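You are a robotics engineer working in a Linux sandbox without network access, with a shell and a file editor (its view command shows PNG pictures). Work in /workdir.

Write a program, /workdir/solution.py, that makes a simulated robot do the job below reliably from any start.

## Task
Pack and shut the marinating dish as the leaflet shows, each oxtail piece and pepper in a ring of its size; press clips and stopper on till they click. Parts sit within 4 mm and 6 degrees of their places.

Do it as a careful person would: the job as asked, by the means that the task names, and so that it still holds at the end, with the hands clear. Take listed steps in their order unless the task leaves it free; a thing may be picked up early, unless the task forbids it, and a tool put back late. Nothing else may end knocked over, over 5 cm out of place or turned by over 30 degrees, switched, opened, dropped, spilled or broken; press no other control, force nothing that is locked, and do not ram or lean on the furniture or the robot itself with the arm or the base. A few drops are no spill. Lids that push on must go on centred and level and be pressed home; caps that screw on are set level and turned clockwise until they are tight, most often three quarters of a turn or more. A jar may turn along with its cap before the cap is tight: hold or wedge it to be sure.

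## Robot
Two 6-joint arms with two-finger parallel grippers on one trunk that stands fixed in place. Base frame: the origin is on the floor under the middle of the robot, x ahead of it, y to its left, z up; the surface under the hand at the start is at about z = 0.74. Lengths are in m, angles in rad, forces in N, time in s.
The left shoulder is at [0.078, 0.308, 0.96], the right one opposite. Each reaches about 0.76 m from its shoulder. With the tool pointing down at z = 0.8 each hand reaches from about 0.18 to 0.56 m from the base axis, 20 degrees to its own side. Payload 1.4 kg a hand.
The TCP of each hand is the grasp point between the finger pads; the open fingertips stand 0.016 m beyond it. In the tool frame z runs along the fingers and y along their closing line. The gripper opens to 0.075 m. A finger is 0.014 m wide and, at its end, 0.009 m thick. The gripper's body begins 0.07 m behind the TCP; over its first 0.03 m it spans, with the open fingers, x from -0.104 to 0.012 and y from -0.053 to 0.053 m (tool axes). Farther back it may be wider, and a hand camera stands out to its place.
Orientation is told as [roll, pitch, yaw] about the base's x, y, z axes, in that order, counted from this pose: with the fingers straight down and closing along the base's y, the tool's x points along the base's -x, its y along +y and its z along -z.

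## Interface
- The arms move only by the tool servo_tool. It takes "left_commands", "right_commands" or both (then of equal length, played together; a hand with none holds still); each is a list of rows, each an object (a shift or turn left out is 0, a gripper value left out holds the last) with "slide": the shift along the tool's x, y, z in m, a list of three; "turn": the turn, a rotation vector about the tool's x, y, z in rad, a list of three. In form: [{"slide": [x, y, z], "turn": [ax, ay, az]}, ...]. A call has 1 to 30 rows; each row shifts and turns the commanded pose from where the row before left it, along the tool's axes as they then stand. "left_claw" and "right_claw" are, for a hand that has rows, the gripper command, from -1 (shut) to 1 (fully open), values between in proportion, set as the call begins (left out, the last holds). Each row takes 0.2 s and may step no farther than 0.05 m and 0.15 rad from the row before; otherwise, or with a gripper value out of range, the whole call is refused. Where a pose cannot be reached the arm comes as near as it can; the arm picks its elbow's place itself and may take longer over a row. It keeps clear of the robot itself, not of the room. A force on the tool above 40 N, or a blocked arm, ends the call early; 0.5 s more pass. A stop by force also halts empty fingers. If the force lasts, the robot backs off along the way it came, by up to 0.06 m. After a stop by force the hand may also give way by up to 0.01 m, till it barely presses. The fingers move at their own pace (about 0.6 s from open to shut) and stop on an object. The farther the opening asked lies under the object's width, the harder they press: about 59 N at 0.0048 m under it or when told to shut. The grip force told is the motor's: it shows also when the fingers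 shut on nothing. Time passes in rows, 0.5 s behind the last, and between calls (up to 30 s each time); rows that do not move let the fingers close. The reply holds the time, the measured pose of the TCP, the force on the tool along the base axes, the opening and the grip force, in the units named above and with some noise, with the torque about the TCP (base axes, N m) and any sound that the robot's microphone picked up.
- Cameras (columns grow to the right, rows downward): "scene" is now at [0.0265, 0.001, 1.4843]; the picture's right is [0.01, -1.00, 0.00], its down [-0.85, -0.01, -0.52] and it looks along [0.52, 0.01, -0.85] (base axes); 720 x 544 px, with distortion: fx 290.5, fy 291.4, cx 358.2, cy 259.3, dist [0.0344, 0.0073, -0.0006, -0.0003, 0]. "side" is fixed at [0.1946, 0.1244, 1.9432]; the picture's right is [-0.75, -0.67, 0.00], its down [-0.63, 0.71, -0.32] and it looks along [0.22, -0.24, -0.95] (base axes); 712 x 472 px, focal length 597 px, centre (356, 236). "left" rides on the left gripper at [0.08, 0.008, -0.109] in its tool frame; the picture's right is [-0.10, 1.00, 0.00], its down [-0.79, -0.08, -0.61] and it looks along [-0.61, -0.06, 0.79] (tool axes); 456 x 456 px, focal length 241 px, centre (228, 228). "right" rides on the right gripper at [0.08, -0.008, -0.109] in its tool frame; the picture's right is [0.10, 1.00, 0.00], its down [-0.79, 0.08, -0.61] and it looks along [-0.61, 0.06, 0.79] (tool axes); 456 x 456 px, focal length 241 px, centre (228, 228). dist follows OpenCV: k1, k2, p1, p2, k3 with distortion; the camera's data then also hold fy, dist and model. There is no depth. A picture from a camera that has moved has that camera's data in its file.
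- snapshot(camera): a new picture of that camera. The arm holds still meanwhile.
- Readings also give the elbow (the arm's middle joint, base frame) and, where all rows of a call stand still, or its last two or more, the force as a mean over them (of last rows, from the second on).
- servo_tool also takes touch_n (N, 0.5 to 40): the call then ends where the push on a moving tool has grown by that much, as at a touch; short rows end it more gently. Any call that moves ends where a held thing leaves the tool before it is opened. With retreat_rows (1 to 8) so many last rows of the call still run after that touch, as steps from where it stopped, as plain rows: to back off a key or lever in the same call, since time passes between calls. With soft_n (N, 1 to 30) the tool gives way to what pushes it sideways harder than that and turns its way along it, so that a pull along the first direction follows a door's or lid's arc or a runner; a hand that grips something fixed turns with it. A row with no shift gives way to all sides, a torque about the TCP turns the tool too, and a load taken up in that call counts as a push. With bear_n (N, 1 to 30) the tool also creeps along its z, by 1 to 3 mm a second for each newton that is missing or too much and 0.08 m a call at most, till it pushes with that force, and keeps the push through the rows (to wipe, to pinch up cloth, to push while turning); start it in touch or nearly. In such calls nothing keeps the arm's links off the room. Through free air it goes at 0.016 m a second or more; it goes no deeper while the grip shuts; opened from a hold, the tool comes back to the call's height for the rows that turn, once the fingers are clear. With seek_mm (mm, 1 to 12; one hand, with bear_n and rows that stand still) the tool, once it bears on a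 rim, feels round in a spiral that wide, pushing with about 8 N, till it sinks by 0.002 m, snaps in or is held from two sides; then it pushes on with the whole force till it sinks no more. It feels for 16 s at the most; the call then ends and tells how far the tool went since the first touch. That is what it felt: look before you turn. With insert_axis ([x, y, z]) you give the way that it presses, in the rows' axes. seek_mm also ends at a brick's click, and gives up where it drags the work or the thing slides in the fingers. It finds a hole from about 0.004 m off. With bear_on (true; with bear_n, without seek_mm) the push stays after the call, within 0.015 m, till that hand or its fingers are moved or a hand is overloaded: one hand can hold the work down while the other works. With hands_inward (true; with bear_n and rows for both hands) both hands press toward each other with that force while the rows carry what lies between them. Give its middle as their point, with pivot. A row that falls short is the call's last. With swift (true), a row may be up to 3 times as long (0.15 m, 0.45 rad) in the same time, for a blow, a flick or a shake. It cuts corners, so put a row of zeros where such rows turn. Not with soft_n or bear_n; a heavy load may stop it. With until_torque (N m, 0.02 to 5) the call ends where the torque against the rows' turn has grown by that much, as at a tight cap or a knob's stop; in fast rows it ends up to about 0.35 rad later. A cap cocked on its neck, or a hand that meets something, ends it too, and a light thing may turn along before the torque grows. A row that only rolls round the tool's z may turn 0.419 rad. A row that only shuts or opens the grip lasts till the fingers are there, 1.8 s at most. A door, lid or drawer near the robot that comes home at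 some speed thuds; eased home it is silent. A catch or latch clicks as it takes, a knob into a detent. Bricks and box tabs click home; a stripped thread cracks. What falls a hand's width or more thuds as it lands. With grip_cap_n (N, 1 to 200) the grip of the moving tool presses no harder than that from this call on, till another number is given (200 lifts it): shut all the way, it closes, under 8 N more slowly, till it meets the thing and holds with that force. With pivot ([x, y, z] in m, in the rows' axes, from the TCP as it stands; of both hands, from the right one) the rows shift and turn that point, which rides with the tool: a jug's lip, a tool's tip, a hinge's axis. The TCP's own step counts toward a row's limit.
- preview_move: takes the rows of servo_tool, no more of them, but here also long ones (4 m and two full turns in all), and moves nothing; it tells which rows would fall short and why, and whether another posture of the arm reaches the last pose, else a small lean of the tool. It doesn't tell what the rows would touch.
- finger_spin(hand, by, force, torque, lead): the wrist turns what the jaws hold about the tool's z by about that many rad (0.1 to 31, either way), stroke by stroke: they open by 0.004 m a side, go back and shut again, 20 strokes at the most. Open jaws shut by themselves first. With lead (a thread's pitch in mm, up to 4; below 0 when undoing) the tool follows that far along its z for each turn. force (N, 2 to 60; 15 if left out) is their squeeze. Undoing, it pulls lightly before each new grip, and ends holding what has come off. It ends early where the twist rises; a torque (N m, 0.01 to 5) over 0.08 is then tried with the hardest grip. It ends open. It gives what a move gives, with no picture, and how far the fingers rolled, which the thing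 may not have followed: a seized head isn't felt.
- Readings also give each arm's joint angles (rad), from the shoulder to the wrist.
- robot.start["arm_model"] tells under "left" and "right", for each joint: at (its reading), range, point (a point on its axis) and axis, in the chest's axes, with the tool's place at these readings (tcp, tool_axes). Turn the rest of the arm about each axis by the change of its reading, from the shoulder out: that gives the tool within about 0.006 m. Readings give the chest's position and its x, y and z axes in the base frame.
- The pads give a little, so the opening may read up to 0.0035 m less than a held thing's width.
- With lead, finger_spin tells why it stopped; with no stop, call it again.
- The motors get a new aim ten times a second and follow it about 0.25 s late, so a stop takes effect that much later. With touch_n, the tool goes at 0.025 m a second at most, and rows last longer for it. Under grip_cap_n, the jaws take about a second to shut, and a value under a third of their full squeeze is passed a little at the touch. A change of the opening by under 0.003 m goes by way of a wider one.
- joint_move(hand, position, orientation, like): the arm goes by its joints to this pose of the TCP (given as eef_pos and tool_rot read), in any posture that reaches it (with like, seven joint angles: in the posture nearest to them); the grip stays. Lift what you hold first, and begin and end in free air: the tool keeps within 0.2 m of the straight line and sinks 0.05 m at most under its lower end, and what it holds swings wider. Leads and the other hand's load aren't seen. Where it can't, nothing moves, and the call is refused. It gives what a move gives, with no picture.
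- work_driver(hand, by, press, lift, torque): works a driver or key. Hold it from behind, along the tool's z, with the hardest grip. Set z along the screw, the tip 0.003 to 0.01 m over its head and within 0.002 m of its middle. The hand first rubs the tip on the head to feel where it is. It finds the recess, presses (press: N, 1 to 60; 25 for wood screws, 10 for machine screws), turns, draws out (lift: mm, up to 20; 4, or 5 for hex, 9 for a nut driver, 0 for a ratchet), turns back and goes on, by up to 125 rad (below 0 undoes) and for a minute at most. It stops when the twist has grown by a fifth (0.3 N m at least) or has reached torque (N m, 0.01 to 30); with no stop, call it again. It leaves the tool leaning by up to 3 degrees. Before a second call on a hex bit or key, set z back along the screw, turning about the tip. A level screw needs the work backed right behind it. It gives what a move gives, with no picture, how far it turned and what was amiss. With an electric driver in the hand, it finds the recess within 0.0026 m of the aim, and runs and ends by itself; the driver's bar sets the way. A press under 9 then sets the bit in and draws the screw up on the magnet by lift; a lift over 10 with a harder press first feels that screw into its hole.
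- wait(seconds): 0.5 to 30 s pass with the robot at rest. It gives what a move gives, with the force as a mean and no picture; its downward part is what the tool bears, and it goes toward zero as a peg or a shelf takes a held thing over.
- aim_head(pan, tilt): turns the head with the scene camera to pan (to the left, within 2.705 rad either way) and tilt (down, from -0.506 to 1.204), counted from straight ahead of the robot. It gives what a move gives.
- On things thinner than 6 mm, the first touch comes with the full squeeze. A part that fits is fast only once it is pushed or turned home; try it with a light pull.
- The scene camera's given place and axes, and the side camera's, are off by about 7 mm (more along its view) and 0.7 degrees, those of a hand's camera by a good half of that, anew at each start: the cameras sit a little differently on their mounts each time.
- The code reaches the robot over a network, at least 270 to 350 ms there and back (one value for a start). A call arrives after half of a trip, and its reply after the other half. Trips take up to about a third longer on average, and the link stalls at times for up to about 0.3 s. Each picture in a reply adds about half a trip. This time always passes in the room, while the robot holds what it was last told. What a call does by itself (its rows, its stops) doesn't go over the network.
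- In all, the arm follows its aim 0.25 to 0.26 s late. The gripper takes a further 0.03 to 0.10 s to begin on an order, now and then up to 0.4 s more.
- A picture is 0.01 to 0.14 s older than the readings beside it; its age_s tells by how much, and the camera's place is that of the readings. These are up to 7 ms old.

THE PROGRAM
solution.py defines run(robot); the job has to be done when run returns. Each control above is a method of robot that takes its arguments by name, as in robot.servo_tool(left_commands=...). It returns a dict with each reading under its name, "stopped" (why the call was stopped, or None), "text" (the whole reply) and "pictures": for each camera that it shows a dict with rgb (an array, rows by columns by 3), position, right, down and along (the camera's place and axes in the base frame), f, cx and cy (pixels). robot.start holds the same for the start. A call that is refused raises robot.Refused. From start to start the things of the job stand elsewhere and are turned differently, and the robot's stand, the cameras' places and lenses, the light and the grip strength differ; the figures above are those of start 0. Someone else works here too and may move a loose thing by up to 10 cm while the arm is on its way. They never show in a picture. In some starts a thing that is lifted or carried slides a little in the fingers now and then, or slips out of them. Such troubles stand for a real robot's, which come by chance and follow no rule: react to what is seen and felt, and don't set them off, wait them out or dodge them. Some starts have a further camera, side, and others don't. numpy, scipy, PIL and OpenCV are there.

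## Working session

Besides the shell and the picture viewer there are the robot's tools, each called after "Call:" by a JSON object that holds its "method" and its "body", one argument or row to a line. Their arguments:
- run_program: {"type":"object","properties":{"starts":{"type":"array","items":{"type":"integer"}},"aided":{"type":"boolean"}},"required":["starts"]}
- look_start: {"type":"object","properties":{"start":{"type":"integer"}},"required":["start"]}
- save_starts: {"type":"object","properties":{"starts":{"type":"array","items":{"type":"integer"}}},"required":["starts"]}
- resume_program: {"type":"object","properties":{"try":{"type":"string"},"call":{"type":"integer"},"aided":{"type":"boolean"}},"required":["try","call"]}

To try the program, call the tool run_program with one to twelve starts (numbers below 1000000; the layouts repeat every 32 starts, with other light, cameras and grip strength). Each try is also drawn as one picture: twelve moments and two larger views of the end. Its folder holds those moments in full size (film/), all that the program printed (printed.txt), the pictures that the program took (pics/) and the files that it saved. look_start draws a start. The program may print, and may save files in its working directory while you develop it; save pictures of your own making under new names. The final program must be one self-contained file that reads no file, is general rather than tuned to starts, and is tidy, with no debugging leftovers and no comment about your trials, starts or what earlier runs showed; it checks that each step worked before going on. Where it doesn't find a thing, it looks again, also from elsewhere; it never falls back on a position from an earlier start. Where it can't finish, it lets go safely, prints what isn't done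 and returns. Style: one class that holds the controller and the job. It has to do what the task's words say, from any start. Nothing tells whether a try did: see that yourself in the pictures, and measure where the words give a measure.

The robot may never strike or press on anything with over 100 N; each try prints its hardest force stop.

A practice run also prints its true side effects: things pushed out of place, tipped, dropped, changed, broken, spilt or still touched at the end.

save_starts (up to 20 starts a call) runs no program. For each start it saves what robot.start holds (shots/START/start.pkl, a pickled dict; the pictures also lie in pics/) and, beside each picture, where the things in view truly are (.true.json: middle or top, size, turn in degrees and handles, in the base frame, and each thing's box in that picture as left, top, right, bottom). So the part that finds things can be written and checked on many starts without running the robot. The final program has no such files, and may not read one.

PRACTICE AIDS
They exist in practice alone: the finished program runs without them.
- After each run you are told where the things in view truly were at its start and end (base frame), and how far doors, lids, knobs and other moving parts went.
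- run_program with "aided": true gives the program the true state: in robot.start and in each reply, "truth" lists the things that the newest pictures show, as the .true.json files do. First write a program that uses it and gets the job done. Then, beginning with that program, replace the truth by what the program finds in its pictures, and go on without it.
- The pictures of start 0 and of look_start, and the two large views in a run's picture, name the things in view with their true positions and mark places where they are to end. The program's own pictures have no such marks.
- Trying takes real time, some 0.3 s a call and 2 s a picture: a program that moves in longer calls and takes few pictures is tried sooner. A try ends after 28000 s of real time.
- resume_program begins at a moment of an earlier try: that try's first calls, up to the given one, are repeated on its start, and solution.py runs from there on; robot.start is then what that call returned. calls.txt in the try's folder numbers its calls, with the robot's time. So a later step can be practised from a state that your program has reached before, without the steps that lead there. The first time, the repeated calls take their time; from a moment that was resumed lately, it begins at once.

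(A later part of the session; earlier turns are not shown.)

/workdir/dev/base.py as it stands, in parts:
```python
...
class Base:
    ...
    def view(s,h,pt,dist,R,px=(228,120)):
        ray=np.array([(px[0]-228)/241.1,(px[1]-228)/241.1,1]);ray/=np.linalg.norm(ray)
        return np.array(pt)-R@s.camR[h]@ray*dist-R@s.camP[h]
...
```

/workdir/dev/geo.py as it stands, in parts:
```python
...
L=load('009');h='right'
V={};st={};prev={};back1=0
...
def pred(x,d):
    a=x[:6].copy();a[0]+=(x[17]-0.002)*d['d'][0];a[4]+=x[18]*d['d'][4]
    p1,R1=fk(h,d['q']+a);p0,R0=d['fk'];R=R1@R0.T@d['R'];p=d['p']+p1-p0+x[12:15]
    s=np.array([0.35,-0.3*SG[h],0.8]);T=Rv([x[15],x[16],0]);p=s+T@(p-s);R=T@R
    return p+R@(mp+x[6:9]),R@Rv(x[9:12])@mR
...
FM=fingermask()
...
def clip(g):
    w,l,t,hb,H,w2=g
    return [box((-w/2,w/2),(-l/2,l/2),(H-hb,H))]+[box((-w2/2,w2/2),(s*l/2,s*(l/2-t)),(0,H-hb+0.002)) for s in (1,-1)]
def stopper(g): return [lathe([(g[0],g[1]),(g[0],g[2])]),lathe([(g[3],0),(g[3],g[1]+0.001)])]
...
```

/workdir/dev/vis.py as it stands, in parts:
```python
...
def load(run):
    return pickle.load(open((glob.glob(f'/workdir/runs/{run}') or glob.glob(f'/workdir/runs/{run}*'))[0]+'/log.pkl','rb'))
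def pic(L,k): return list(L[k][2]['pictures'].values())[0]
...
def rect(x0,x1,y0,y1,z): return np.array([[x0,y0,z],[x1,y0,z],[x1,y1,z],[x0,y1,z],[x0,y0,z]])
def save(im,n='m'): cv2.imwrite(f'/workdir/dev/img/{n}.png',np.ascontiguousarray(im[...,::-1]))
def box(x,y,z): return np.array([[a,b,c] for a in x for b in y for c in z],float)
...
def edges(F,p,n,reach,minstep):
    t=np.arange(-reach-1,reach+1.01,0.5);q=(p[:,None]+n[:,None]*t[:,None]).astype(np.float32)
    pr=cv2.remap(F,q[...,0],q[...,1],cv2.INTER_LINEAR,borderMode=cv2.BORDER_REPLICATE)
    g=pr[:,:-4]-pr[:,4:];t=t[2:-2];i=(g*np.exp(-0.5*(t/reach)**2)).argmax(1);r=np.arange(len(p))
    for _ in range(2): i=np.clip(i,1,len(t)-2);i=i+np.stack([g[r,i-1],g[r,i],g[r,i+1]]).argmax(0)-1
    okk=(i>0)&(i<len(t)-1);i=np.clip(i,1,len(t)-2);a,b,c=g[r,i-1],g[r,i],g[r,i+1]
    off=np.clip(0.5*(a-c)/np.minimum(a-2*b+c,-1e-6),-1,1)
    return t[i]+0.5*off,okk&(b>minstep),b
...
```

View /workdir/dev/img/m.png

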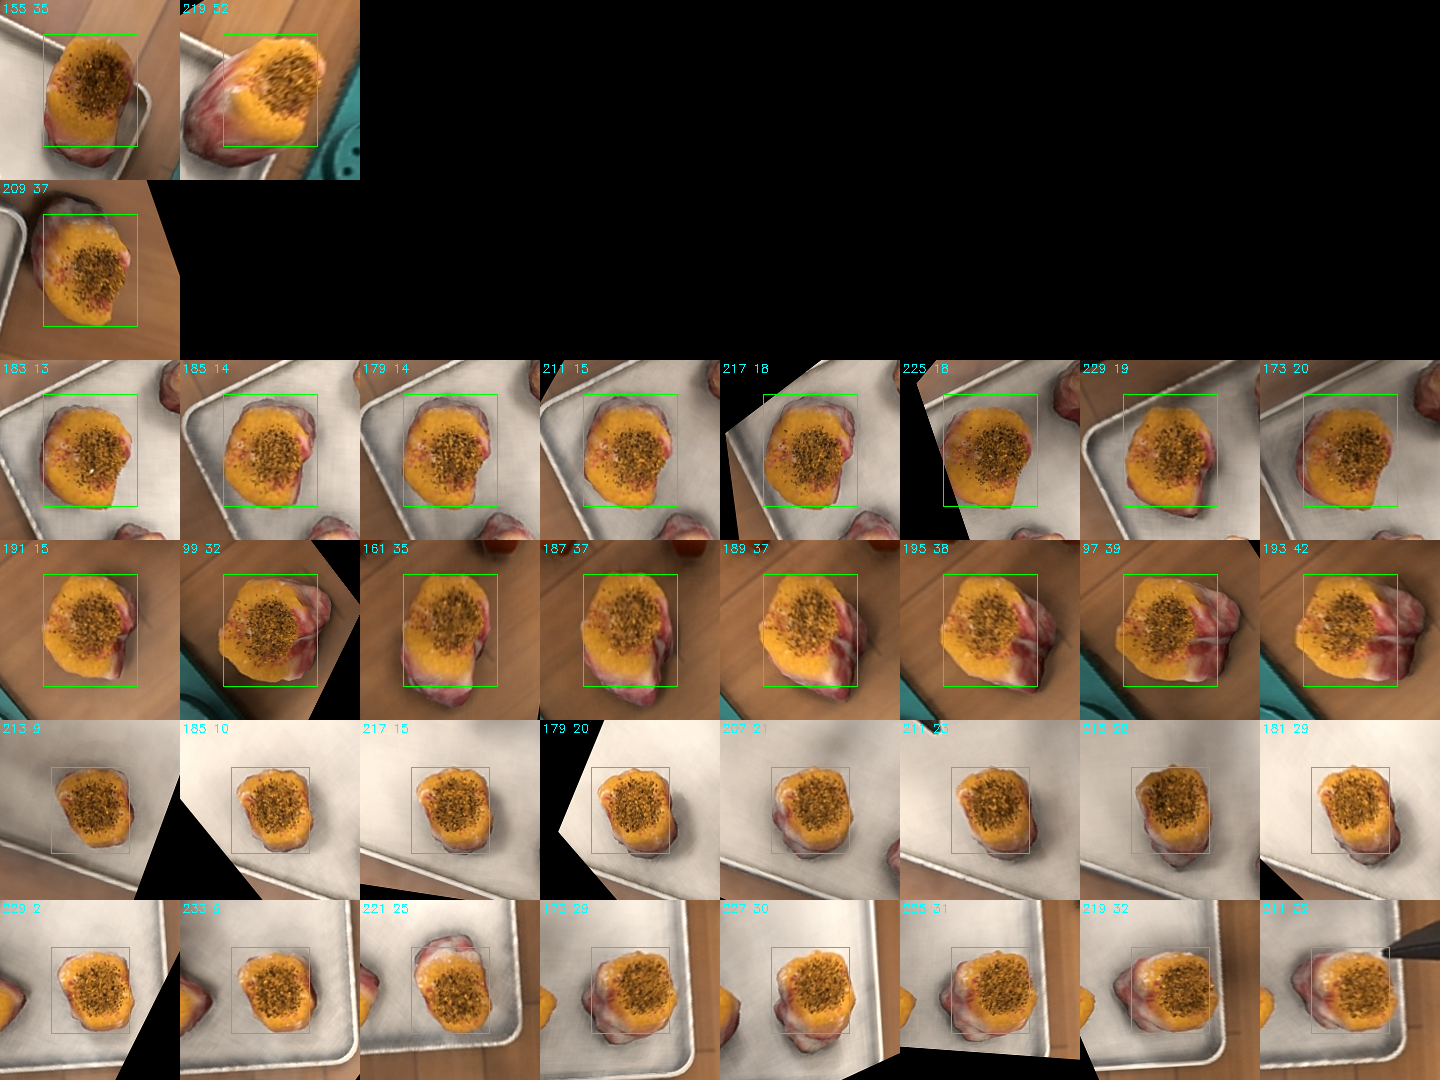

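```bash
cd /workdir/dev/src; cat > a_geom.py <<'E'
"""Pack the marinating dish with rack, peppers and oxtail, then shut it with lid, clips and stopper."""
import math
from dataclasses import dataclass, field

import cv2
import numpy as np
from scipy.optimize import least_squares
from scipy.spatial.transform import Rotation

MM = 0.001
DEG = math.pi / 180
TABLE = 0.74
SIDE = {"right": 1, "left": -1}


# ---------------------------------------------------------------- poses (4 x 4 matrices)

def shift(x=0.0, y=0.0, z=0.0):
    pose = np.eye(4)
    pose[:3, 3] = x, y, z
    return pose


def turn(axis, angle):
    """Turn about axis 0, 1 or 2; an array of angles gives an array of poses."""
    angle = np.asarray(angle, float)
    pose = np.tile(np.eye(4), angle.shape + (1, 1))
    i, j = (axis + 1) % 3, (axis + 2) % 3
    pose[..., i, i] = pose[..., j, j] = np.cos(angle)
    pose[..., j, i] = np.sin(angle)
    pose[..., i, j] = -np.sin(angle)
    return pose


def upright(x, y, z, yaw=0.0):
    return shift(x, y, z) @ turn(2, yaw)


def step(twist):
    """The pose that a shift (first three numbers) and a rotation vector (last three) lead to."""
    pose = shift(*twist[:3])
    pose[:3, :3] = cv2.Rodrigues(np.array(twist[3:6], float))[0]
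    return pose


def between(a, b):
    """The step from pose a to pose b, in the axes of a."""
    pose = np.linalg.solve(a, b)
    return np.r_[pose[:3, 3], Rotation.from_matrix(pose[:3, :3]).as_rotvec()]


def apply(pose, points):
    return np.asarray(points) @ pose[:3, :3].T + pose[:3, 3]


def heading(pose):
    return math.atan2(pose[1, 0] - pose[0, 1], pose[0, 0] + pose[1, 1])


def lean(pose):
    return math.acos(min(1.0, max(-1.0, pose[2, 2])))


def apart(a, b):
    return math.hypot(a[0, 3] - b[0, 3], a[1, 3] - b[1, 3])


def wrap(angle, period=2 * math.pi):
    return (angle + period / 2) % period - period / 2


DOWN = np.diag([-1.0, 1.0, -1.0, 1.0])


# ---------------------------------------------------------------- the arms

SHOULDER = {"right": np.array([0.06, -0.3, 0.96]), "left": np.array([0.06, 0.3, 0.96])}
UPPER_ARM, FOREARM, CRANK, WRIST = 0.264, math.hypot(0.06, 0.245), math.atan2(0.06, 0.245), 0.074
FLANGE = np.array([0.044, 0.0, 0.1663])
LOWEST = np.array([-2.4, -1.536, CRANK, -1.536, -1.536, -2.059])
HIGHEST = np.array([2.4, 2.059, 3.054, 1.536, 1.536, 2.059])


def forward(hand, q):
    return (upright(*SHOULDER[hand], q[0]) @ shift(0.02) @ turn(1, q[1]) @ shift(z=UPPER_ARM) @ turn(1, q[2])
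            @ shift(-0.06, 0, 0.245) @ turn(1, q[3]) @ shift(z=WRIST) @ turn(0, q[4]) @ turn(2, q[5]) @ shift(*FLANGE))


def inverse(hand, pose):
    """Joint angles for one tool pose or an array of them; a pose too far away gives a straight elbow."""
    axes = pose[..., :3, :3]
    wrist = pose[..., :3, 3] - axes @ FLANGE - SHOULDER[hand]
    swing = np.arctan2(wrist[..., 1], wrist[..., 0])
    m = turn(2, -swing)[..., :3, :3] @ axes
    pitch = np.arctan2(m[..., 0, 2], m[..., 2, 2]) % (2 * math.pi)
    out = np.hypot(wrist[..., 0], wrist[..., 1]) - 0.02 - WRIST * np.sin(pitch)
    up = wrist[..., 2] - WRIST * np.cos(pitch)
    bend = np.arccos(np.clip((out ** 2 + up ** 2 - UPPER_ARM ** 2 - FOREARM ** 2) / (2 * UPPER_ARM * FOREARM), -1, 1))
    raised = np.arctan2(out, up) - np.arctan2(FOREARM * np.sin(bend), UPPER_ARM + FOREARM * np.cos(bend))
    return np.stack([swing, raised, bend + CRANK, pitch - raised - bend - CRANK,
                     np.arcsin(np.clip(-m[..., 1, 2], -1, 1)), np.arctan2(m[..., 1, 0], m[..., 1, 1])], -1)


def gripper_outline():
    """Points on the edges of the shut gripper, and for each the way in which it moves as the jaws open."""
    def line(a, b, spacing):
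        return np.linspace(a, b, int(np.linalg.norm(np.subtract(a, b)) / spacing) + 2)

    levels = [(16, -7, 7, 9), (-24, -37, 9, 14), (-54, -104, 12, 17)]      # z, fin side, camera side, thickness
    corners = [[(fin, 0, z), (fin, thick, z), (back, thick, z), (back, 0, z)] for z, fin, back, thick in levels]
    finger = [line(corners[k][i], corners[k + 1][i], 7 + 5 * k) for k in (0, 1) for i in range(4)]
    finger = np.vstack(finger + [[(0, 0, 16), (0, 9, 16)]])
    body = [line((x, -53, z), (x, 53, z), 18) for x in (-104, 12) for z in (-60, -100)]
    body += [line((-104, y, -60), (12, y, -60), 18) for y in (-53, 53)]
    body += [line((12, y, -102), (66, y, -102), 14) for y in (-14, 14)]
    body += [line((x, -22, z), (x, 22, z), 15) for x, z in ((62, -104), (82, -92), (100, -108), (98, -132))]
    body = np.vstack(body)
    points = np.vstack([finger, finger * (1, -1, 1), body]) * MM
    return points, np.outer(np.repeat([0.5, -0.5, 0.0], [len(finger), len(finger), len(body)]), (0, 1, 0))


GRIPPER, GRIPPER_OPENS = gripper_outline()
WIDEST = 0.075
PINCH = 0.010       # how far beyond the TCP the pads hold a part


@dataclass
class Block:
    """An obstacle: a box about the origin of its pose, with rounded upright edges."""
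    pose: np.ndarray
    half: np.ndarray
    corner: float = 0.0

    def distance(self, points):
        over = np.abs((points - self.pose[:3, 3]) @ self.pose[:3, :3]) - self.half
        x, y, z = over[..., 0] + self.corner, over[..., 1] + self.corner, over[..., 2]
        flat = np.hypot(np.maximum(x, 0), np.maximum(y, 0)) + np.minimum(np.maximum(x, y), 0) - self.corner
        return np.hypot(np.maximum(flat, 0), np.maximum(z, 0)) + np.minimum(np.maximum(flat, z), 0)


def clearance(points, blocks):
    """For each row of points, the least distance to the table and to the blocks."""
    least = points[..., 2].min(-1) - TABLE
    cloud = points.reshape(-1, 3)
    middle = (cloud.min(0) + cloud.max(0)) / 2
    radius = np.linalg.norm(cloud.max(0) - middle)
    for block in blocks:
        if block.distance(middle) < radius + 0.02:
            least = np.minimum(least, block.distance(points).min(-1))
    return least
E
cat > feas0.py <<'E'
import sys;sys.path.insert(0,'/workdir/dev/src')
from a_geom import *
import json,glob,pickle,time
np.set_printoptions(precision=3,suppress=True,linewidth=170)
YAWS=np.arange(24)*15*DEG;TILTS=np.array([0,8,16,23,30,36,42])*DEG
K={ # blocks: (x,y,hx,hy,z0,z1,corner); grips: (turn idx, width, pinch, cost); turns
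'dish':dict(b=[(s*123,0,2,82,0,60,0) for s in(1,-1)]+[(0,s*80,125,2,0,60,0) for s in(1,-1)]+[(s*139,t*38,14,14,50,60,0) for s in(1,-1) for t in (1,-1)]),
'rack':dict(b=[(0,0,117.5,74.5,0,17,0),(0,0,12,5,0,42,0)],g=[((0,12),10,31,0),((6,18),24,31,0.3)],t=(0,12)),
'lid':dict(b=[(0,0,125,82,0,12,0),(0,0,20,20,0,34,20)]+[(s*139,t*38,14,14,0,15,0) for s in(1,-1) for t in (1,-1)],g=[(range(24),40,24,0)],t=(0,12)),
'pepper':dict(b=[(0,0,15.5,15.5,0,32,15.5)],g=[(range(24),31,20,0)],t=range(24)),
'small':dict(b=[(0,0,19.5,21.5,0,35,18)],g=[((5,6,7,17,18,19),40,23,0),(range(24),44,23,0.3)],t=range(24)),
'large':dict(b=[(0,0,23.5,28,0,35,23)],g=[((5,6,7,17,18,19),48,23,0),(range(24),55,23,0.5)],t=range(24)),
'clip':dict(b=[(0,0,8,18.5,0,23,0)],g=[((0,12),37,17,0),((6,18),16,21,1)],t=(0,12)),
'stopper':dict(b=[(0,0,11,11,0,25,11)],g=[(range(24),22,22,0)],t=range(24))}
def blocks(things,skip,fixed):
    return fixed+[Block(T@shift(x*MM,y*MM,(a+b)/2*MM),np.array([hx,hy,(b-a)/2])*MM,c*MM) for t in things if t is not skip for k,T in [t] for x,y,hx,hy,a,b,c in K[k]['b']]
def table(h,site,pinch,gap,B,rise):
    P=site@shift(z=pinch*MM)@turn(2,YAWS)[:,None]@turn(1,-TILTS)[None]@DOWN@shift(z=-PINCH)
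    c=np.zeros(P.shape[:2])+(TILTS/(25*DEG))**2
    for dz in (0,rise):
        q=inverse(h,shift(z=dz)@P);m=np.minimum(q-LOWEST,HIGHEST-q).min(-1)
        c+=np.where((m<0.08)|(q[...,2]-CRANK<0.3),np.inf,np.exp(-(q[...,2]-CRANK-0.3)/0.2)+np.exp(-(m-0.08)/0.1))/2
    ok=np.isfinite(c);cl=np.zeros(c.shape)
    if ok.any():
        pts=(GRIPPER+GRIPPER_OPENS*gap*MM)@P[ok][:,:3,:3].transpose(0,2,1)+P[ok][:,None,:3,3]
        d=clearance(pts,B);near=np.linalg.norm(pts[...,:2]-SHOULDER[h][:2],axis=-1).min(1)
        c[ok]+=np.where((d<0.001)|(near<0.11),np.inf,4*np.exp(-(d-0.001)/0.003));cl[ok]=d
    return c,cl
def leg(kind,A,Bs,turns,B,rise):
    best=(np.inf,)
    for h in SIDE:
        for idx,w,pinch,pen in K[kind]['g']:
            a,ca=table(h,A,pinch,min(w+16,75),B,0.045)
            if not np.isfinite(a).any(): continue
            b,cb=table(h,Bs,pinch,w+7,B,rise);idx=np.array(idx)
            for t in turns:
                c=a[idx]+b[(idx+t)%24]+pen;i,j=np.unravel_index(c.argmin(),c.shape)
                if c[i,j]<best[0]: best=(c[i,j],h[0],int(TILTS[j]/DEG+.5),w,Bs@turn(2,YAWS[t]),ca[idx[i],j],cb[(idx[i]+t)%24,j])
    return best
def fmt(b): return f'{b[1]}{b[2]}w{b[3]}c{min(b[5],b[6])*1000:.0f}' if np.isfinite(b[0]) else 'XXXX'
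for s in (range(32) if len(sys.argv)<2 else map(int,sys.argv[1:])):
    th={}
    for f in glob.glob(f'/workdir/shots/{s}/pics/*.true.json'):
        for t in json.load(open(f))['things']: th[(t['name'],tuple(t['centre']))]=t
    things=[]
    for t in th.values():
        k=[k for k in ('clip','dish','rack','lid','pepper','small','large','stopper') if k in t['name']][0]
        things.append([k,upright(*t['centre'][:2],t['foot_top_z'][0],t['yaw']*DEG)])
    of=lambda k:sorted([t for t in things if t[0]==k],key=lambda t:t[1][1,3])
    D=of('dish')[0][1];x0=max([t[1][0,3] for t in things if t[0] in('clip','pepper','stopper')]+[D[0,3]+0.19])+0.035
    fixed=[Block(shift(x0,D[1,3],TABLE)@turn(1,31*DEG)@shift(0.05,0,0.15),np.array([0.05,0.21,0.15]))]
    R=D@shift(z=0.004);Ld=D@shift(z=0.052);srt=lambda l:sorted(l,key=lambda T:T[1,3])
    ring=lambda l:srt([R@shift(x*MM,y*MM,0.009) for x,y in l]);big=ring([(a*76,b*38) for a in(1,-1) for b in (1,-1)])
    jobs=[('rack',[R]),('pepper',ring([(36,0),(-36,0)])),('small',ring([(0,44),(0,-44)])),('large',big),('lid',[Ld]),('clip',srt([Ld@shift(a*.1395,b*.038,-0.004) for a in(1,-1) for b in(1,-1)])),('stopper',[Ld@shift(z=.0215)])]
    out=[];former=[]
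    for k,goals in jobs:
        for t,G in zip(of(k),goals):
            B=blocks(things,t,fixed);rise=0.07 if k=='rack' else 0.045
            b=leg(k,t[1],G,K[k]['t'],B,rise);txt=fmt(b);cost=b[0];dest=b[4] if np.isfinite(cost) else G
            if cost>4:
                if k=='rack': sp=[(D@upright(u,0,0.058,a*DEG),(0,12)) for u in(-.03,0,.03) for a in (60,75,90,105,120)]
                elif k in('clip','stopper'): sp=[(Ld@shift(u,v,0.012),range(24)) for u in (-.07,.07) for v in(-.03,.03)]
                elif k=='lid': sp=[]
                else: sp=[(T,range(24)) for T in big+former if T is not G and apart(T,G)>0.01 and all(apart(T,o[1])>0.05 for o in things if o[0] in('large','small','pepper'))]
                for S,tt in sp:
                    l1=leg(k,t[1],S,tt,B,0.03)
                    if l1[0]+1>=cost: continue
                    l2=leg(k,l1[4],G,K[k]['t'],B,rise)
                    if l1[0]+l2[0]+1<cost: cost=l1[0]+l2[0]+1;txt=fmt(l1)+('R' if S[2,3]>0.75 else 'T')+fmt(l2);dest=l2[4]
            if k in('small','large'): former.append(t[1])
            t[1]=dest;out.append(f'{k[:2]}:{txt}' if cost>3 or k in('rack','lid') else '.')
    print(s,' '.join(out),flush=True)
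E
time python feas0.py
```

```text
0 ra:l36w24c22Rr0w10c29 . . . . . la:r23w48c4 la:r23w48c4 la:l23w48c4 li:r0w40c18 cl:r42w16c12Rr0w37c7 cl:r16w16c8Rr0w37c7 cl:r30w37c5 cl:XXXX st:r23w22c13Rr0w22c3
1 ra:l30w24c22Rr0w10c29 . . . . . . . . li:r0w40c18 . cl:r8w16c13Rr0w37c7 cl:r23w16c13Rr0w37c7 cl:r23w16c13Rr0w37c7 st:r16w22c14Rr0w22c3
2 ra:l23w10c23 . pe:r23w31c4 . . . . . . li:r0w40c18 . . cl:r23w16c10Rr0w37c7 . .
3 ra:l42w24c22 . pe:r23w31c4 . . la:l0w48c10Tr8w48c5 la:l0w48c14Tr0w55c3 la:l23w48c4 . li:r0w40c18 cl:r36w16c12Rr0w37c7 cl:r30w37c5 cl:r36w16c12Rl16w37c5 cl:XXXX st:r30w22c4Rr0w22c3
4 ra:l36w24c22Rr0w10c29 . . . . . . la:r23w48c4 . li:r0w40c18 . . cl:r0w37c2 . .
5 ra:l8w10c24 . . . . . la:l23w48c4 . . li:r0w40c18 . . . . st:r23w22c14Rr0w22c3
6 ra:l30w24c22Rr0w10c29 . pe:r23w31c4 . . . . . . li:r0w40c18 . cl:XXXX . . .
7 ra:l36w24c22Rr0w10c29 . pe:r36w31c3 . . . . . la:l23w48c4 li:r30w40c15 . cl:r36w37c5 cl:r36w37c5 . .
8 ra:l30w24c22Rr0w10c29 pe:r30w31c3 pe:r23w31c4 . . . . la:l23w48c4 . li:r36w40c15 . . cl:r36w37c3 . st:r42w22c1Rr0w22c3
9 ra:l8w10c24 pe:r30w31c3 . . . . . . . li:r0w40c18 . . cl:r8w37c7Rl0w37c7 . st:r0w22c3
10 ra:XXXX . pe:r30w31c3 . . . . . . li:r0w40c18 . . cl:r23w16c13Rr0w37c7 . .
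11 ra:l8w10c24 . pe:l23w31c4 . . . la:l23w48c4 . . li:r0w40c18 . . . . .
12 ra:r16w10c23 . . . . . . . . li:r0w40c18 . . . . .
13 ra:l30w10c22Rr0w10c29 . . . . . . . . li:r0w40c18 . . . . .
14 ra:l23w24c23Rr0w10c29 . . . . . . . la:l23w48c4 li:r0w40c18 . . . . .
15 ra:l30w24c22Rr8w10c28 pe:r30w31c3 pe:r36w31c3 . sm:l0w40c13Tr16w44c7 . . . . li:r0w40c18 . cl:r30w16c12Rr0w37c7 cl:XXXX . st:r16w22c14Rr0w22c3
16 ra:l16w24c23 . . . . . la:l23w48c4 . . li:r0w40c18 . . . . .
17 ra:l30w24c22Rr0w10c29 pe:r23w31c4 pe:r30w31c3 . . . la:r30w48c5 la:l23w48c4 . li:r0w40c18 cl:r23w16c13Rr0w37c7 cl:r16w37c3 cl:r30w16c2Rr0w37c7 cl:r23w37c6 st:l36w22c13Rr0w22c3
18 ra:l30w24c22Rr0w10c29 . pe:r23w31c4 . . . . la:r23w48c4 . li:r0w40c18 . . . . .
19 ra:l23w10c23 . . . . . . . . li:r0w40c18 . . . . st:r23w22c14Rr0w22c3
20 ra:l16w24c23 . pe:l23w31c4 . . . la:l23w48c4 . . li:r0w40c18 . . . cl:r16w37c4 .
21 ra:l8w10c24 . . . . . . . . li:r0w40c18 . . . . .
22 ra:l42w24c22Rr0w10c29 pe:r23w31c4 pe:r30w31c3 . . . la:r23w48c4 . la:l23w48c4 li:r0w40c18 . . cl:r30w16c4Rr8w37c7 . .
23 ra:l23w10c23 pe:r36w31c3 . . . la:l30w48c5 . . . li:r0w40c18 . cl:r23w16c13Rr0w37c7 . cl:r23w16c13Rr0w37c7 st:r16w22c14Rr0w22c3
24 ra:l23w10c23 . . . . . la:l30w48c5 . . li:r0w40c18 . . . . .
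25 ra:l30w10c22 . pe:r23w31c4 . . . la:r23w48c4 la:l23w48c4 la:l8w55c2 li:r0w40c18 . . . . .
26 ra:l23w10c23 . pe:l23w31c4 . . . la:r23w48c4 . . li:r0w40c18 . . . . .
27 ra:l30w24c22Rr0w10c29 . . . . . . la:r23w48c4 . li:r0w40c18 cl:r8w16c14Rr0w37c7 . . cl:r30w16c12Rr0w37c7 .
28 ra:l42w10c22Rr0w10c29 pe:r23w31c4 . . . . . . . li:r0w40c18 . . . cl:r30w16c4Rr0w37c7 .
29 ra:l16w10c23 . pe:r30w31c3 . . la:r23w48c4 la:l30w48c5 . . li:r0w40c18 . . . . .
30 ra:l16w10c23 pe:l23w31c4 . . . . . la:r42w48c14Tr0w48c6 . li:r0w40c18 . . . . .
31 ra:l30w24c22Rr0w10c29 . pe:r23w31c4 . . . . . . li:r0w40c18 . . cl:r0w37c2 . .
real	3m58.591s
user	3m19.161s
sys	0m39.178s
```

```bash
cd /workdir/dev/src; cat > b_vision.py <<'E'


# ---------------------------------------------------------------- the parts (sizes in mm, origin under the middle)

def box(x, y, half_x, half_y, low, high):
    return np.array([(x + a * half_x, y + b * half_y, z) for a in (1, -1) for b in (1, -1) for z in (low, high)]) * MM


def lathe(*profile, x=0.0, y=0.0, stretch=1.0):
    """The corners of a round solid from (radius, height) pairs; stretch makes it longer along y."""
    t = np.arange(28) * 2 * math.pi / 28
    return np.vstack([np.c_[x + r * np.cos(t), y + stretch * r * np.sin(t), np.full(28, z)] for r, z in profile]) * MM


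def fourfold(x, y):
    return [(a * x, b * y) for a in (1, -1) for b in (1, -1)]


@dataclass
class Grip:
    turns: tuple            # ways in which the hand may face, in 24ths of a turn from the part's x
    width: float
    height: float
    cost: float = 0.0


@dataclass
class Kind:
    name: str
    layers: list            # (colour, least step of that colour at an edge, convex solids that show it)
    bulk: list              # (x, y, half x, half y, low, high, corner radius) of the room it takes
    grips: tuple = ()
    turns: tuple = (0, 12)  # turns that leave it as well placed, in 24ths
    force: float = 200.0
    holes: np.ndarray = None


ANY = tuple(range(24))
FLOOR, RIM, PLATE, LID_UNDER, LID_TOP, KNOB_TOP = 4, 60, 9, 8, 12, 34
RINGS = {"pepper": [(36, 0), (-36, 0)], "small oxtail": [(0, 44), (0, -44)], "large oxtail": fourfold(76, 38)}
RING_RADIUS = {"pepper": 18.5, "small oxtail": 28, "large oxtail": 34.5}
TABS = fourfold(139.5, 38)

DISH = Kind(
    "dish",
    [("glass", 0.06, [np.vstack([lathe((7, 0), (7, RIM), x=x, y=y) for x, y in fourfold(118, 75)])]
      + [box(x, y, 15, 13.5, 54, RIM) for x, y in fourfold(138, 38)])],
    [(a * 123, 0, 2, 82, 0, RIM, 0) for a in (1, -1)] + [(0, a * 80, 125, 2, 0, RIM, 0) for a in (1, -1)]
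    + [(x, y, 14, 14, 50, RIM, 0) for x, y in TABS])
RACK = Kind(
    "rack",
    [("teal", 0.12, [box(0, 0, 117.5, 74.5, PLATE - 3, PLATE), box(0, 0, 12, 5, PLATE, 42)]
      + [lathe((RING_RADIUS[n], PLATE), (RING_RADIUS[n], PLATE + 8), x=x, y=y)
         for n in ("small oxtail", "large oxtail") for x, y in RINGS[n]])],
    [(0, 0, 117.5, 74.5, 0, PLATE + 8, 0), (0, 0, 12, 5, 0, 42, 0)],
    (Grip((0, 12), 10, 30), Grip((6, 18), 24, 30, 0.3)),
    holes=np.array([(x + r * math.cos(k * 60 * DEG), y + r * math.sin(k * 60 * DEG), PLATE - 0.2)
                    for x, y in RINGS["small oxtail"] + RINGS["large oxtail"] for k, r in enumerate([13] * 6 + [0])]
                   + [(x, y, PLATE - 0.2) for x, y in RINGS["pepper"]]) * MM)
LID = Kind(
    "lid",
    [("teal", 0.10, [lathe((20, LID_TOP), (20, KNOB_TOP))]
      + [box(x + a * 11, y, 1.5, 11.5, LID_TOP, LID_TOP + 3) for x, y in TABS for a in (1, -1)]),
     ("teal", 0.04, [box(a * 117.5, 0, 2, 68, 1, LID_UNDER) for a in (1, -1)]
      + [box(0, a * 74.5, 111, 2, 1, LID_UNDER) for a in (1, -1)]),
     ("glass", 0.03, [box(0, 0, 125, 82, LID_UNDER, LID_TOP)]
      + [box(x, y, 15, 14, LID_UNDER, LID_TOP) for x, y in fourfold(138, 38)])],
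    [(0, 0, 125, 82, 0, LID_TOP, 0), (0, 0, 20, 20, 0, KNOB_TOP, 20)] + [(x, y, 14, 14, 0, 15, 0) for x, y in TABS],
    (Grip(ANY, 40, 23),))
PEPPER = Kind(
    "pepper", [("orange", 0.15, [lathe((9, 0), (13.5, 9), (15, 20), (12, 26), (6, 28))])],
    [(0, 0, 15.5, 15.5, 0, 32, 15.5)], (Grip(ANY, 31, 19),), ANY, 20)
SMALL = Kind(
    "small oxtail", [("meat", 0.15, [lathe((16, 1), (18.5, 12), (18.5, 24), (16, 33), stretch=1.1)])],
    [(0, 0, 19.5, 21.5, 0, 35, 18)], (Grip((5, 6, 7, 17, 18, 19), 40, 22), Grip(ANY, 44, 22, 0.3)), ANY, 25)
LARGE = Kind(
    "large oxtail", [("meat", 0.15, [lathe((20, 1), (22.5, 12), (22.5, 24), (20, 33), stretch=1.2)])],
    [(0, 0, 23.5, 28, 0, 35, 23)], (Grip((5, 6, 7, 17, 18, 19), 48, 22), Grip(ANY, 55, 22, 0.5)), ANY, 25)
CLIP = Kind(
    "clip", [("blue", 0.2, [box(0, 0, 8, 18.5, 16, 23)] + [box(0, a * 17, 8, 1.5, 0, 23) for a in (1, -1)])],
    [(0, 0, 8, 18.5, 0, 23, 0)], (Grip((0, 12), 37, 17), Grip((6, 18), 16, 21, 1.0)))
STOPPER = Kind(
    "stopper", [("red", 0.15, [lathe((11, 12.5), (11, 25)), lathe((5.5, 0), (5.5, 12.5))])],
    [(0, 0, 11, 11, 0, 25, 11)], (Grip(ANY, 22, 21),), ANY)


# ---------------------------------------------------------------- pictures

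class View:
    """A picture without distortion, the pose of its camera, and the pixels that the hand hides."""

    def __init__(self, picture, camera):
        self.camera, self.focal = camera, picture["f"]
        self.rgb = picture["rgb"]
        self.centre = np.array([picture["cx"], picture["cy"]]) - 0.5
        if "dist" in picture:
            lens = np.array([[self.focal, 0, self.centre[0]], [0, picture["fy"], self.centre[1]], [0, 0, 1]])
            ideal = lens.copy()
            ideal[1, 1] = self.focal
            self.rgb = cv2.undistort(self.rgb, lens, np.asarray(picture["dist"]), None, ideal)
        self.smooth = cv2.GaussianBlur(self.rgb.astype(np.float32), (0, 0), 0.6) + 6
        self.hidden = np.ones(self.rgb.shape[:2], np.uint8)
        self.hidden[3:-3, 3:-3] = 0
        self.maps = {}

    def local(self, points):
        return (points - self.camera[:3, 3]) @ self.camera[:3, :3]

    def pixels(self, points):
        local = self.local(points)
        return local[..., :2] / np.maximum(local[..., 2:], 0.005) * self.focal + self.centre

    def on_level(self, pixels, height):
        pixels = np.asarray(pixels, float)
        rays = np.dstack([(np.atleast_2d(pixels)[None] - self.centre) / self.focal, [[1.0] * len(np.atleast_2d(pixels))]])
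        rays = rays[0] @ self.camera[:3, :3].T
        points = self.camera[:3, 3] + rays * (height - self.camera[2, 3]) / np.minimum(rays[:, 2:], -0.02)
        return points.reshape(pixels.shape[:-1] + (3,))

    def hide(self, points):
        """Mark the pixels that the hull of these points covers."""
        hull = cv2.convexHull(np.clip(self.pixels(points), -4000, 4000).astype(np.int32))
        cv2.fillConvexPoly(self.hidden, hull, 1)
        cv2.polylines(self.hidden, [hull], True, 1, 3)

    def shows(self, pixels):
        col, row = (np.clip(np.rint(pixels[..., k]), 0, self.hidden.shape[1 - k] - 1).astype(int) for k in (0, 1))
        return self.hidden[row, col] == 0

    def colour(self, name):
        """How much of that colour each pixel has, whatever its brightness."""
        if name not in self.maps:
            r, g, b = np.moveaxis(3 * self.smooth / self.smooth.sum(-1, keepdims=True), -1, 0)
            self.maps[name] = {"teal": (g + b) / 2 - r, "glass": np.minimum(b - r, 0.1), "blue": np.maximum(b - g, 0),
                               "red": r - 2 * g + b, "orange": np.maximum(r - 1.5 * g, 0),
                               "meat": np.minimum(r - g, 0.1), "curry": g - b}[name]
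        return self.maps[name]

    def holes(self):
        """The middles of the small spots that are not teal and have teal all round."""
        if "holes" not in self.maps:
            teal = self.smooth[..., 1:].mean(-1) - self.smooth[..., 0]
            around = cv2.morphologyEx(teal, cv2.MORPH_CLOSE, cv2.getStructuringElement(cv2.MORPH_ELLIPSE, (19, 19)))
            depth = (around - teal) / np.maximum(around, 15) * (around > 15)
            _, labels, stats, _ = cv2.connectedComponentsWithStats((depth > 0.38).astype(np.uint8))
            spots = []
            for label, (x, y, w, h, area) in enumerate(stats):
                if label and 4 <= area <= 260 and max(w, h) <= 20 and area >= 0.5 * w * h and min(x, y) > 0:
                    window = np.s_[y - 1:y + h + 1, x - 1:x + w + 1]
                    near = cv2.dilate((labels[window] == label).astype(np.uint8), np.ones((3, 3)))
                    m = cv2.moments(np.clip((depth[window] - 0.15) / 0.45, 0, 1) * near)
                    if depth[window].max() > 0.6:
                        spots.append((x - 1 + m["m10"] / m["m00"], y - 1 + m["m01"] / m["m00"]))
            self.maps["holes"] = np.array(spots).reshape(-1, 2)
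        return self.maps["holes"]


def sample(image, pixels):
    flat = pixels.reshape(-1, pixels.shape[-2], 2).astype(np.float32)
    return cv2.remap(image, flat, None, cv2.INTER_LINEAR, borderMode=cv2.BORDER_REPLICATE).reshape(pixels.shape[:-1])


def outline(solids, pose, view, spacing=2.5):
    """Points on the outline of these solids: in the part's frame, as pixels, and the way out of the outline."""
    found, hulls = [], []
    for solid in solids:
        depth = view.local(apply(pose, solid))[:, 2]
        if depth.min() < 0.01:
            continue
        corners = view.pixels(apply(pose, solid))
        a = cv2.convexHull(corners.astype(np.float32), returnPoints=False)[:, 0]
        b = np.roll(a, -1)
        along = corners[b] - corners[a]
        length = np.linalg.norm(along, axis=1) + 1e-9
        normal = np.c_[along[:, 1], -along[:, 0]] / length[:, None]
        ends = np.r_[0, np.cumsum(length)]
        at = np.arange(spacing / 2, ends[-1], max(spacing, ends[-1] / 600))
        edge = np.searchsorted(ends, at) - 1
        t = ((at - ends[edge]) / length[edge])[:, None]
        w = t * depth[a[edge], None] / (t * depth[a[edge], None] + (1 - t) * depth[b[edge], None])
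        found.append(np.c_[solid[a[edge]] * (1 - w) + solid[b[edge]] * w, corners[a[edge]] + along[edge] * t,
                           normal[edge], np.full(len(at), len(hulls))])
        hulls.append((normal, (corners[a] * normal).sum(1)))
    found = np.vstack(found + [np.zeros((0, 8))])
    for index, (normal, offset) in enumerate(hulls):
        outside = ((found[:, 3:5] + 1.5 * found[:, 5:7]) @ normal.T - offset).max(1) > 0
        found = found[outside | (found[:, 7] == index)]
    return found[:, :3], found[:, 3:5], found[:, 5:7]


def edges(image, pixels, normals, reach):
    """Along each normal, where the colour falls off most steeply, and by how much."""
    t = np.arange(-reach - 1, reach + 1.01, 0.5)
    profile = sample(image, pixels[:, None] + normals[:, None] * t[:, None])
    fall, t, rows = profile[:, :-4] - profile[:, 4:], t[2:-2], np.arange(len(pixels))
    peak = (fall[:, 1:-1] >= fall[:, :-2]) & (fall[:, 1:-1] > fall[:, 2:])
    best = 1 + (peak * fall[:, 1:-1] * np.exp(-0.5 * (t[1:-1] / reach) ** 2)).argmax(1)
    before, top, after = fall[rows, best - 1], fall[rows, best], fall[rows, best + 1]
    fine = np.clip(0.5 * (before - after) / np.minimum(before - 2 * top + after, -1e-6), -1, 1)
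    return t[best] + 0.5 * fine, top * peak[rows, best - 1]


def search(kind, view, guess, span, yaws, pitch):
    """The shift (up to span, in steps of pitch) and turn of the guess whose outline the picture bears out best."""
    ticks = np.arange(-round(span / pitch), round(span / pitch) + 1) * pitch
    shifts = np.array([(x, y, 0.0) for x in ticks for y in ticks])
    blur = max(1.0, 0.5 * pitch * view.focal / np.linalg.norm(guess[:3, 3] - view.camera[:3, 3]))
    images = [cv2.GaussianBlur(view.colour(colour), (0, 0), 0.7 * blur) for colour, _, _ in kind.layers]
    best, best_score = guess, -np.inf
    for yaw in yaws:
        pose = guess @ turn(2, yaw)
        total, seen, count = np.zeros(len(shifts)), np.zeros(len(shifts)), 0
        for image, (_, least, solids) in zip(images, kind.layers):
            points, _, normals = outline(solids, pose, view)
            every = len(points) // 100 + 1
            points, normals = apply(pose, points[::every]), normals[::every] * 1.3 * blur
            for first in range(0, len(shifts) if len(points) else 0, 4000):
                part = np.s_[first:first + 4000]
                pixels = view.pixels(points + shifts[part, None])
                shown = view.shows(pixels)
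                fall = sample(image, pixels - normals) - sample(image, pixels + normals)
                total[part] += (np.tanh(fall / (2.5 * least)) * shown).sum(1)
                seen[part] += shown.sum(1)
            count += len(points)
        score = total / (0.6 * seen + 0.4 * count + 1)
        if score.max() > best_score:
            best, best_score = shift(*shifts[score.argmax()]) @ pose, score.max()
    return best, best_score


@dataclass
class Sight:
    pose: np.ndarray
    weight: np.ndarray      # what the picture alone tells of the pose: the inverse of its covariance
    support: float          # the share of the outline in view that has an edge on it
    seen: float             # the share of the outline that is in view
    holes: int


def fit(kind, view, guess, spread, reaches=(8, 5, 3, 2), start=None):
    """Fit the pose to the picture; spread is how far the guess may be off, along and about its axes."""
    prior = np.zeros((7, 7))
    prior[:6, :6] = np.diag(np.asarray(spread) ** -2.0) if np.ndim(spread) == 1 else np.linalg.inv(spread)
    prior[6, 6] = 0.5 ** -2                 # the seventh unknown: how many pixels blur adds to every outline
    pose, fat = guess if start is None else start, 0.0
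    for reach in reaches:
        marks, in_view, in_all = [np.zeros((0, 8))], 0, 1
        for colour, least, solids in kind.layers:
            points, pixels, normals = outline(solids, pose, view)
            shown = view.shows(pixels) & view.shows(pixels + 2 * normals) & view.shows(pixels - 2 * normals)
            in_view, in_all = in_view + shown.sum(), in_all + len(shown)
            if shown.any():
                points, pixels, normals = points[shown], pixels[shown], normals[shown]
                offset, fall = edges(view.colour(colour), pixels, normals, reach)
                pixels = pixels + normals * offset[:, None]
                marks.append(np.c_[points, pixels, normals, np.ones(len(points))][(fall > least) & view.shows(pixels)])
        if kind.holes is not None and reach <= 5 and len(view.holes()):
            gaps = np.linalg.norm(view.holes()[:, None] - view.pixels(apply(pose, kind.holes)), axis=2)
            close = gaps.min(1) < min(reach, 3.5)
            for axis in np.eye(2) * 4:
                marks.append(np.c_[kind.holes[gaps.argmin(1)], view.holes(), np.tile([*axis, 0], (len(gaps), 1))][close])
        points, pixels, normals, is_edge = np.split(np.vstack(marks), [3, 5, 7], axis=1)
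        for _ in range(4):
            local = view.local(apply(pose, points))
            miss = ((view.pixels(apply(pose, points)) - pixels) * normals).sum(1) + fat * is_edge[:, 0]
            pull = np.c_[normals, -(normals * local[:, :2]).sum(1) / local[:, 2]] * view.focal / local[:, 2:]
            pull = pull @ view.camera[:3, :3].T @ pose[:3, :3]
            slope = np.c_[pull, np.cross(points, pull), is_edge]
            trust = 0.5 / (1 + (miss / np.linalg.norm(normals, axis=1) / (0.35 * reach)) ** 2)
            weight = slope.T @ (slope * trust[:, None])
            change = -np.linalg.solve(weight + prior, slope.T @ (trust * miss) + prior @ np.r_[between(guess, pose), fat])
            pose, fat = pose @ step(change), fat + change[6]
    weight = weight[:6, :6] - np.outer(weight[:6, 6], weight[6, :6]) / (weight[6, 6] + prior[6, 6])
    good = np.abs(miss) < 0.75 * reach * np.linalg.norm(normals, axis=1)
    on_edge = is_edge[:, 0] > 0
    return Sight(pose, weight, (good & on_edge).sum() / max(in_view, 12), in_view / in_all, (good & ~on_edge).sum() // 2)


def fingertips(pictures):
    """The pixels of the two open fingertips, from pictures with different backgrounds."""
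    stack = np.stack([cv2.GaussianBlur(rgb[150:270].astype(np.float32), (0, 0), 0.7) for rgb in pictures])
    vivid = cv2.resize(np.median(2 * stack.max(-1) - stack.min(-1), 0), None, fx=4, fy=4, interpolation=cv2.INTER_CUBIC)
    tips = []
    for left in (100, 234):
        half = vivid[:, 4 * left:4 * (left + 122)]
        dark, bright = np.percentile(half[320:], 15), np.median(half[80:240])
        labels = cv2.connectedComponents((half < 0.55 * dark + 0.45 * bright).astype(np.uint8))[1]
        rows, cols = np.nonzero(labels == 1 + np.bincount(labels[400:].ravel(), minlength=2)[1:].argmax())
        if not len(rows):
            return None
        tips.append((left + (cols[rows < rows.min() + 14].mean() - 1.5) / 4, 150 + (rows.min() - 2) / 4))
    return np.array(tips)
E
cat > /workdir/dev/build.py <<'E'
import glob,sys
src=''.join(open(f).read() for f in sorted(glob.glob('/workdir/dev/src/[a-e]_*.py')))
open('/workdir/dev/sol.py','w').write(src)
if len(sys.argv)>1:
    open('/workdir/solution.py','w').write(src if sys.argv[1]=='final' else src+'\n\n'+open('/workdir/dev/wrap.py').read()+(open(sys.argv[1]).read() if sys.argv[1]!='dev' else ''))
E
cd /workdir/dev; python build.py; cat > dv.py <<'E'
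from sol import *
import pickle,glob,json,time,sys
np.set_printoptions(precision=3,suppress=True,linewidth=170)
KINDS={'clip':CLIP,'dish':DISH,'rack':RACK,'lid':LID,'pepper':PEPPER,'small':SMALL,'large':LARGE,'stopper':STOPPER}
def kindof(t): return next((v for k,v in KINDS.items() if k in t['name']),None)
def tpose(t): return upright(*t['centre'][:2],t['foot_top_z'][0],t['yaw']*DEG)
def rundir(run): return (glob.glob(f'/workdir/runs/{run}') or sorted(glob.glob(f'/workdir/runs/{run}*')))[0]
def load(run,n='log'): return pickle.load(open(rundir(run)+f'/{n}.pkl','rb'))
def save(im,n='m'): cv2.imwrite(f'/workdir/dev/img/{n}.png',np.ascontiguousarray(im[...,::-1]))
def T4(c): T=shift(*c[0]);T[:3,:3]=c[1];return T
def mmdeg(x): return np.r_[x[:3]/MM,x[3:6]/DEG].round(1)
def draw(view,items,sc=2,crop=None,label=''):
    im=cv2.resize(view.rgb,None,fx=sc,fy=sc,interpolation=cv2.INTER_CUBIC)
    h=cv2.resize(view.hidden,None,fx=sc,fy=sc,interpolation=cv2.INTER_NEAREST)>0
    im[h]=(im[h]*0.7+np.array([0,0,50])).astype(np.uint8)
    for n,(kind,pose) in enumerate(items):
        for _,_,S in kind.layers:
            for p in outline(S,pose,view,3/sc*1.5)[1]:
                if abs(p).max()<2000: cv2.circle(im,tuple(((p+.5)*sc-.5).round().astype(int).tolist()),0 if sc<3 else 1,[(0,255,0),(255,255,0),(255,0,255)][n%3],-1)
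    if crop is not None:
        c,r=crop;c=np.clip(np.array(c),r,np.array(view.rgb.shape[1::-1])-r).astype(int);im=im[(c[1]-r)*sc:(c[1]+r)*sc,(c[0]-r)*sc:(c[0]+r)*sc].copy()
    cv2.putText(im,str(label),(2,12),0,0.42,(0,0,0),3);cv2.putText(im,str(label),(2,12),0,0.42,(255,255,0));return im
def grid(ims,n):
    h=max(i.shape[0] for i in ims);w=max(i.shape[1] for i in ims);M=np.zeros((h*((len(ims)+n-1)//n),w*n,3),np.uint8)
    for k,i in enumerate(ims): M[k//n*h:k//n*h+i.shape[0],k%n*w:k%n*w+i.shape[1]]=i
    return M
E
cat > t9.py <<'E'
from dv import *
from geo import V,pred,FM,L
x,A=pickle.load(open('geo2.pkl','rb'));rng=np.random.default_rng(0)
for what,key in (('rack','rack'),('lid','lid'),('dish','dish'),('clip','clip'),('stopper','stopper'),('pepper','pepper')):
    E=[];t0=time.time();S=[]
    for k,d in V.items():
        if d['what']!=what: continue
        v=View(L[k][2]['pictures']['right'],T4(pred(x,d)));v.hidden[FM]=1
        c=[t for t in d['truth'] if kindof(t) is KINDS[key]]
        t=min(c,key=lambda t:np.linalg.norm(v.pixels(np.array(t['centre']))-(228,110)));T=tpose(t);kind=KINDS[key]
        big=what in('rack','lid','dish')
        g=T@upright(*rng.uniform(-.02,.02,2),0,rng.uniform(-.1,.1))
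        g,sc=search(kind,v,g,0.03,np.arange(-8,8.1,2)*DEG if big else (np.arange(12)*15*DEG if what=='clip' else [0]),0.003)
        s=fit(kind,v,g,[.01,.01,.002,.005,.005,.2])
        e=between(T,s.pose);e[5]=wrap(e[5],math.pi);E.append(mmdeg(e));S.append((sc,s.support,s.seen,s.holes))
    E=np.array(E);S=np.array(S);print(what,len(E),'t',round((time.time()-t0)/len(E),2),'med',np.median(E,0),'maxdev',abs(E-np.median(E,0)).max(0),'mad',np.median(abs(E-np.median(E,0)),0));print('   ',S.min(0),np.median(S,0))
E
python t9.py
```

```text
rack 10 t 0.17 med [ 0.3 -0.4 -0.3 -0.3 -0.4  0.1] maxdev [1.4 0.7 0.4 0.1 0.2 0.3] mad [0.25 0.15 0.15 0.05 0.1  0.  ]
    [ 0.6445  0.6917  0.437  16.    ] [ 0.7384  0.7842  0.5721 27.    ]
lid 20 t 0.38 med [ 3.7  -8.95 -3.15 -0.1  -0.1   0.7 ] maxdev [0.8  0.85 1.25 0.3  0.3  0.2 ] mad [0.2  0.25 0.3  0.1  0.1  0.1 ]
    [0.1171 0.5338 0.0917 0.    ] [0.4721 0.7516 0.4084 0.    ]
dish 20 t 0.15 med [ 2.1   5.4  -2.25  0.    0.05  1.  ] maxdev [2.2  4.3  2.25 0.4  0.35 0.6 ] mad [0.55 0.5  0.45 0.1  0.05 0.1 ]
    [0.1167 0.7391 0.0759 0.    ] [0.4927 0.9659 0.3454 0.    ]
clip 16 t 0.14 med [ 2.35 -3.5  -1.55  0.    0.    0.8 ] maxdev [11.65  5.8   2.25  0.1   0.    2.3 ] mad [2.65 1.5  0.9  0.   0.   0.55]
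    [0.4187 0.8391 0.9884 0.    ] [0.5224 0.9211 0.9895 0.    ]
stopper 6 t 0.04 med [-4.45  1.25 -0.7   0.    0.   -1.  ] maxdev [0.95 1.25 0.4  0.   0.   5.3 ] mad [0.2  0.25 0.1  0.   0.   1.7 ]
    [0.8787 0.8727 0.975  0.    ] [0.9214 1.     0.9787 0.    ]
pepper 8 t 0.04 med [ 1.8  -0.9  -0.05  0.    0.    2.6 ] maxdev [ 4.2   2.3   0.55  0.    0.   11.1 ] mad [0.75 0.8  0.15 0.   0.   1.95]
    [0.3601 0.4107 0.9778 0.    ] [0.8073 0.8645 0.9813 0.    ]
```

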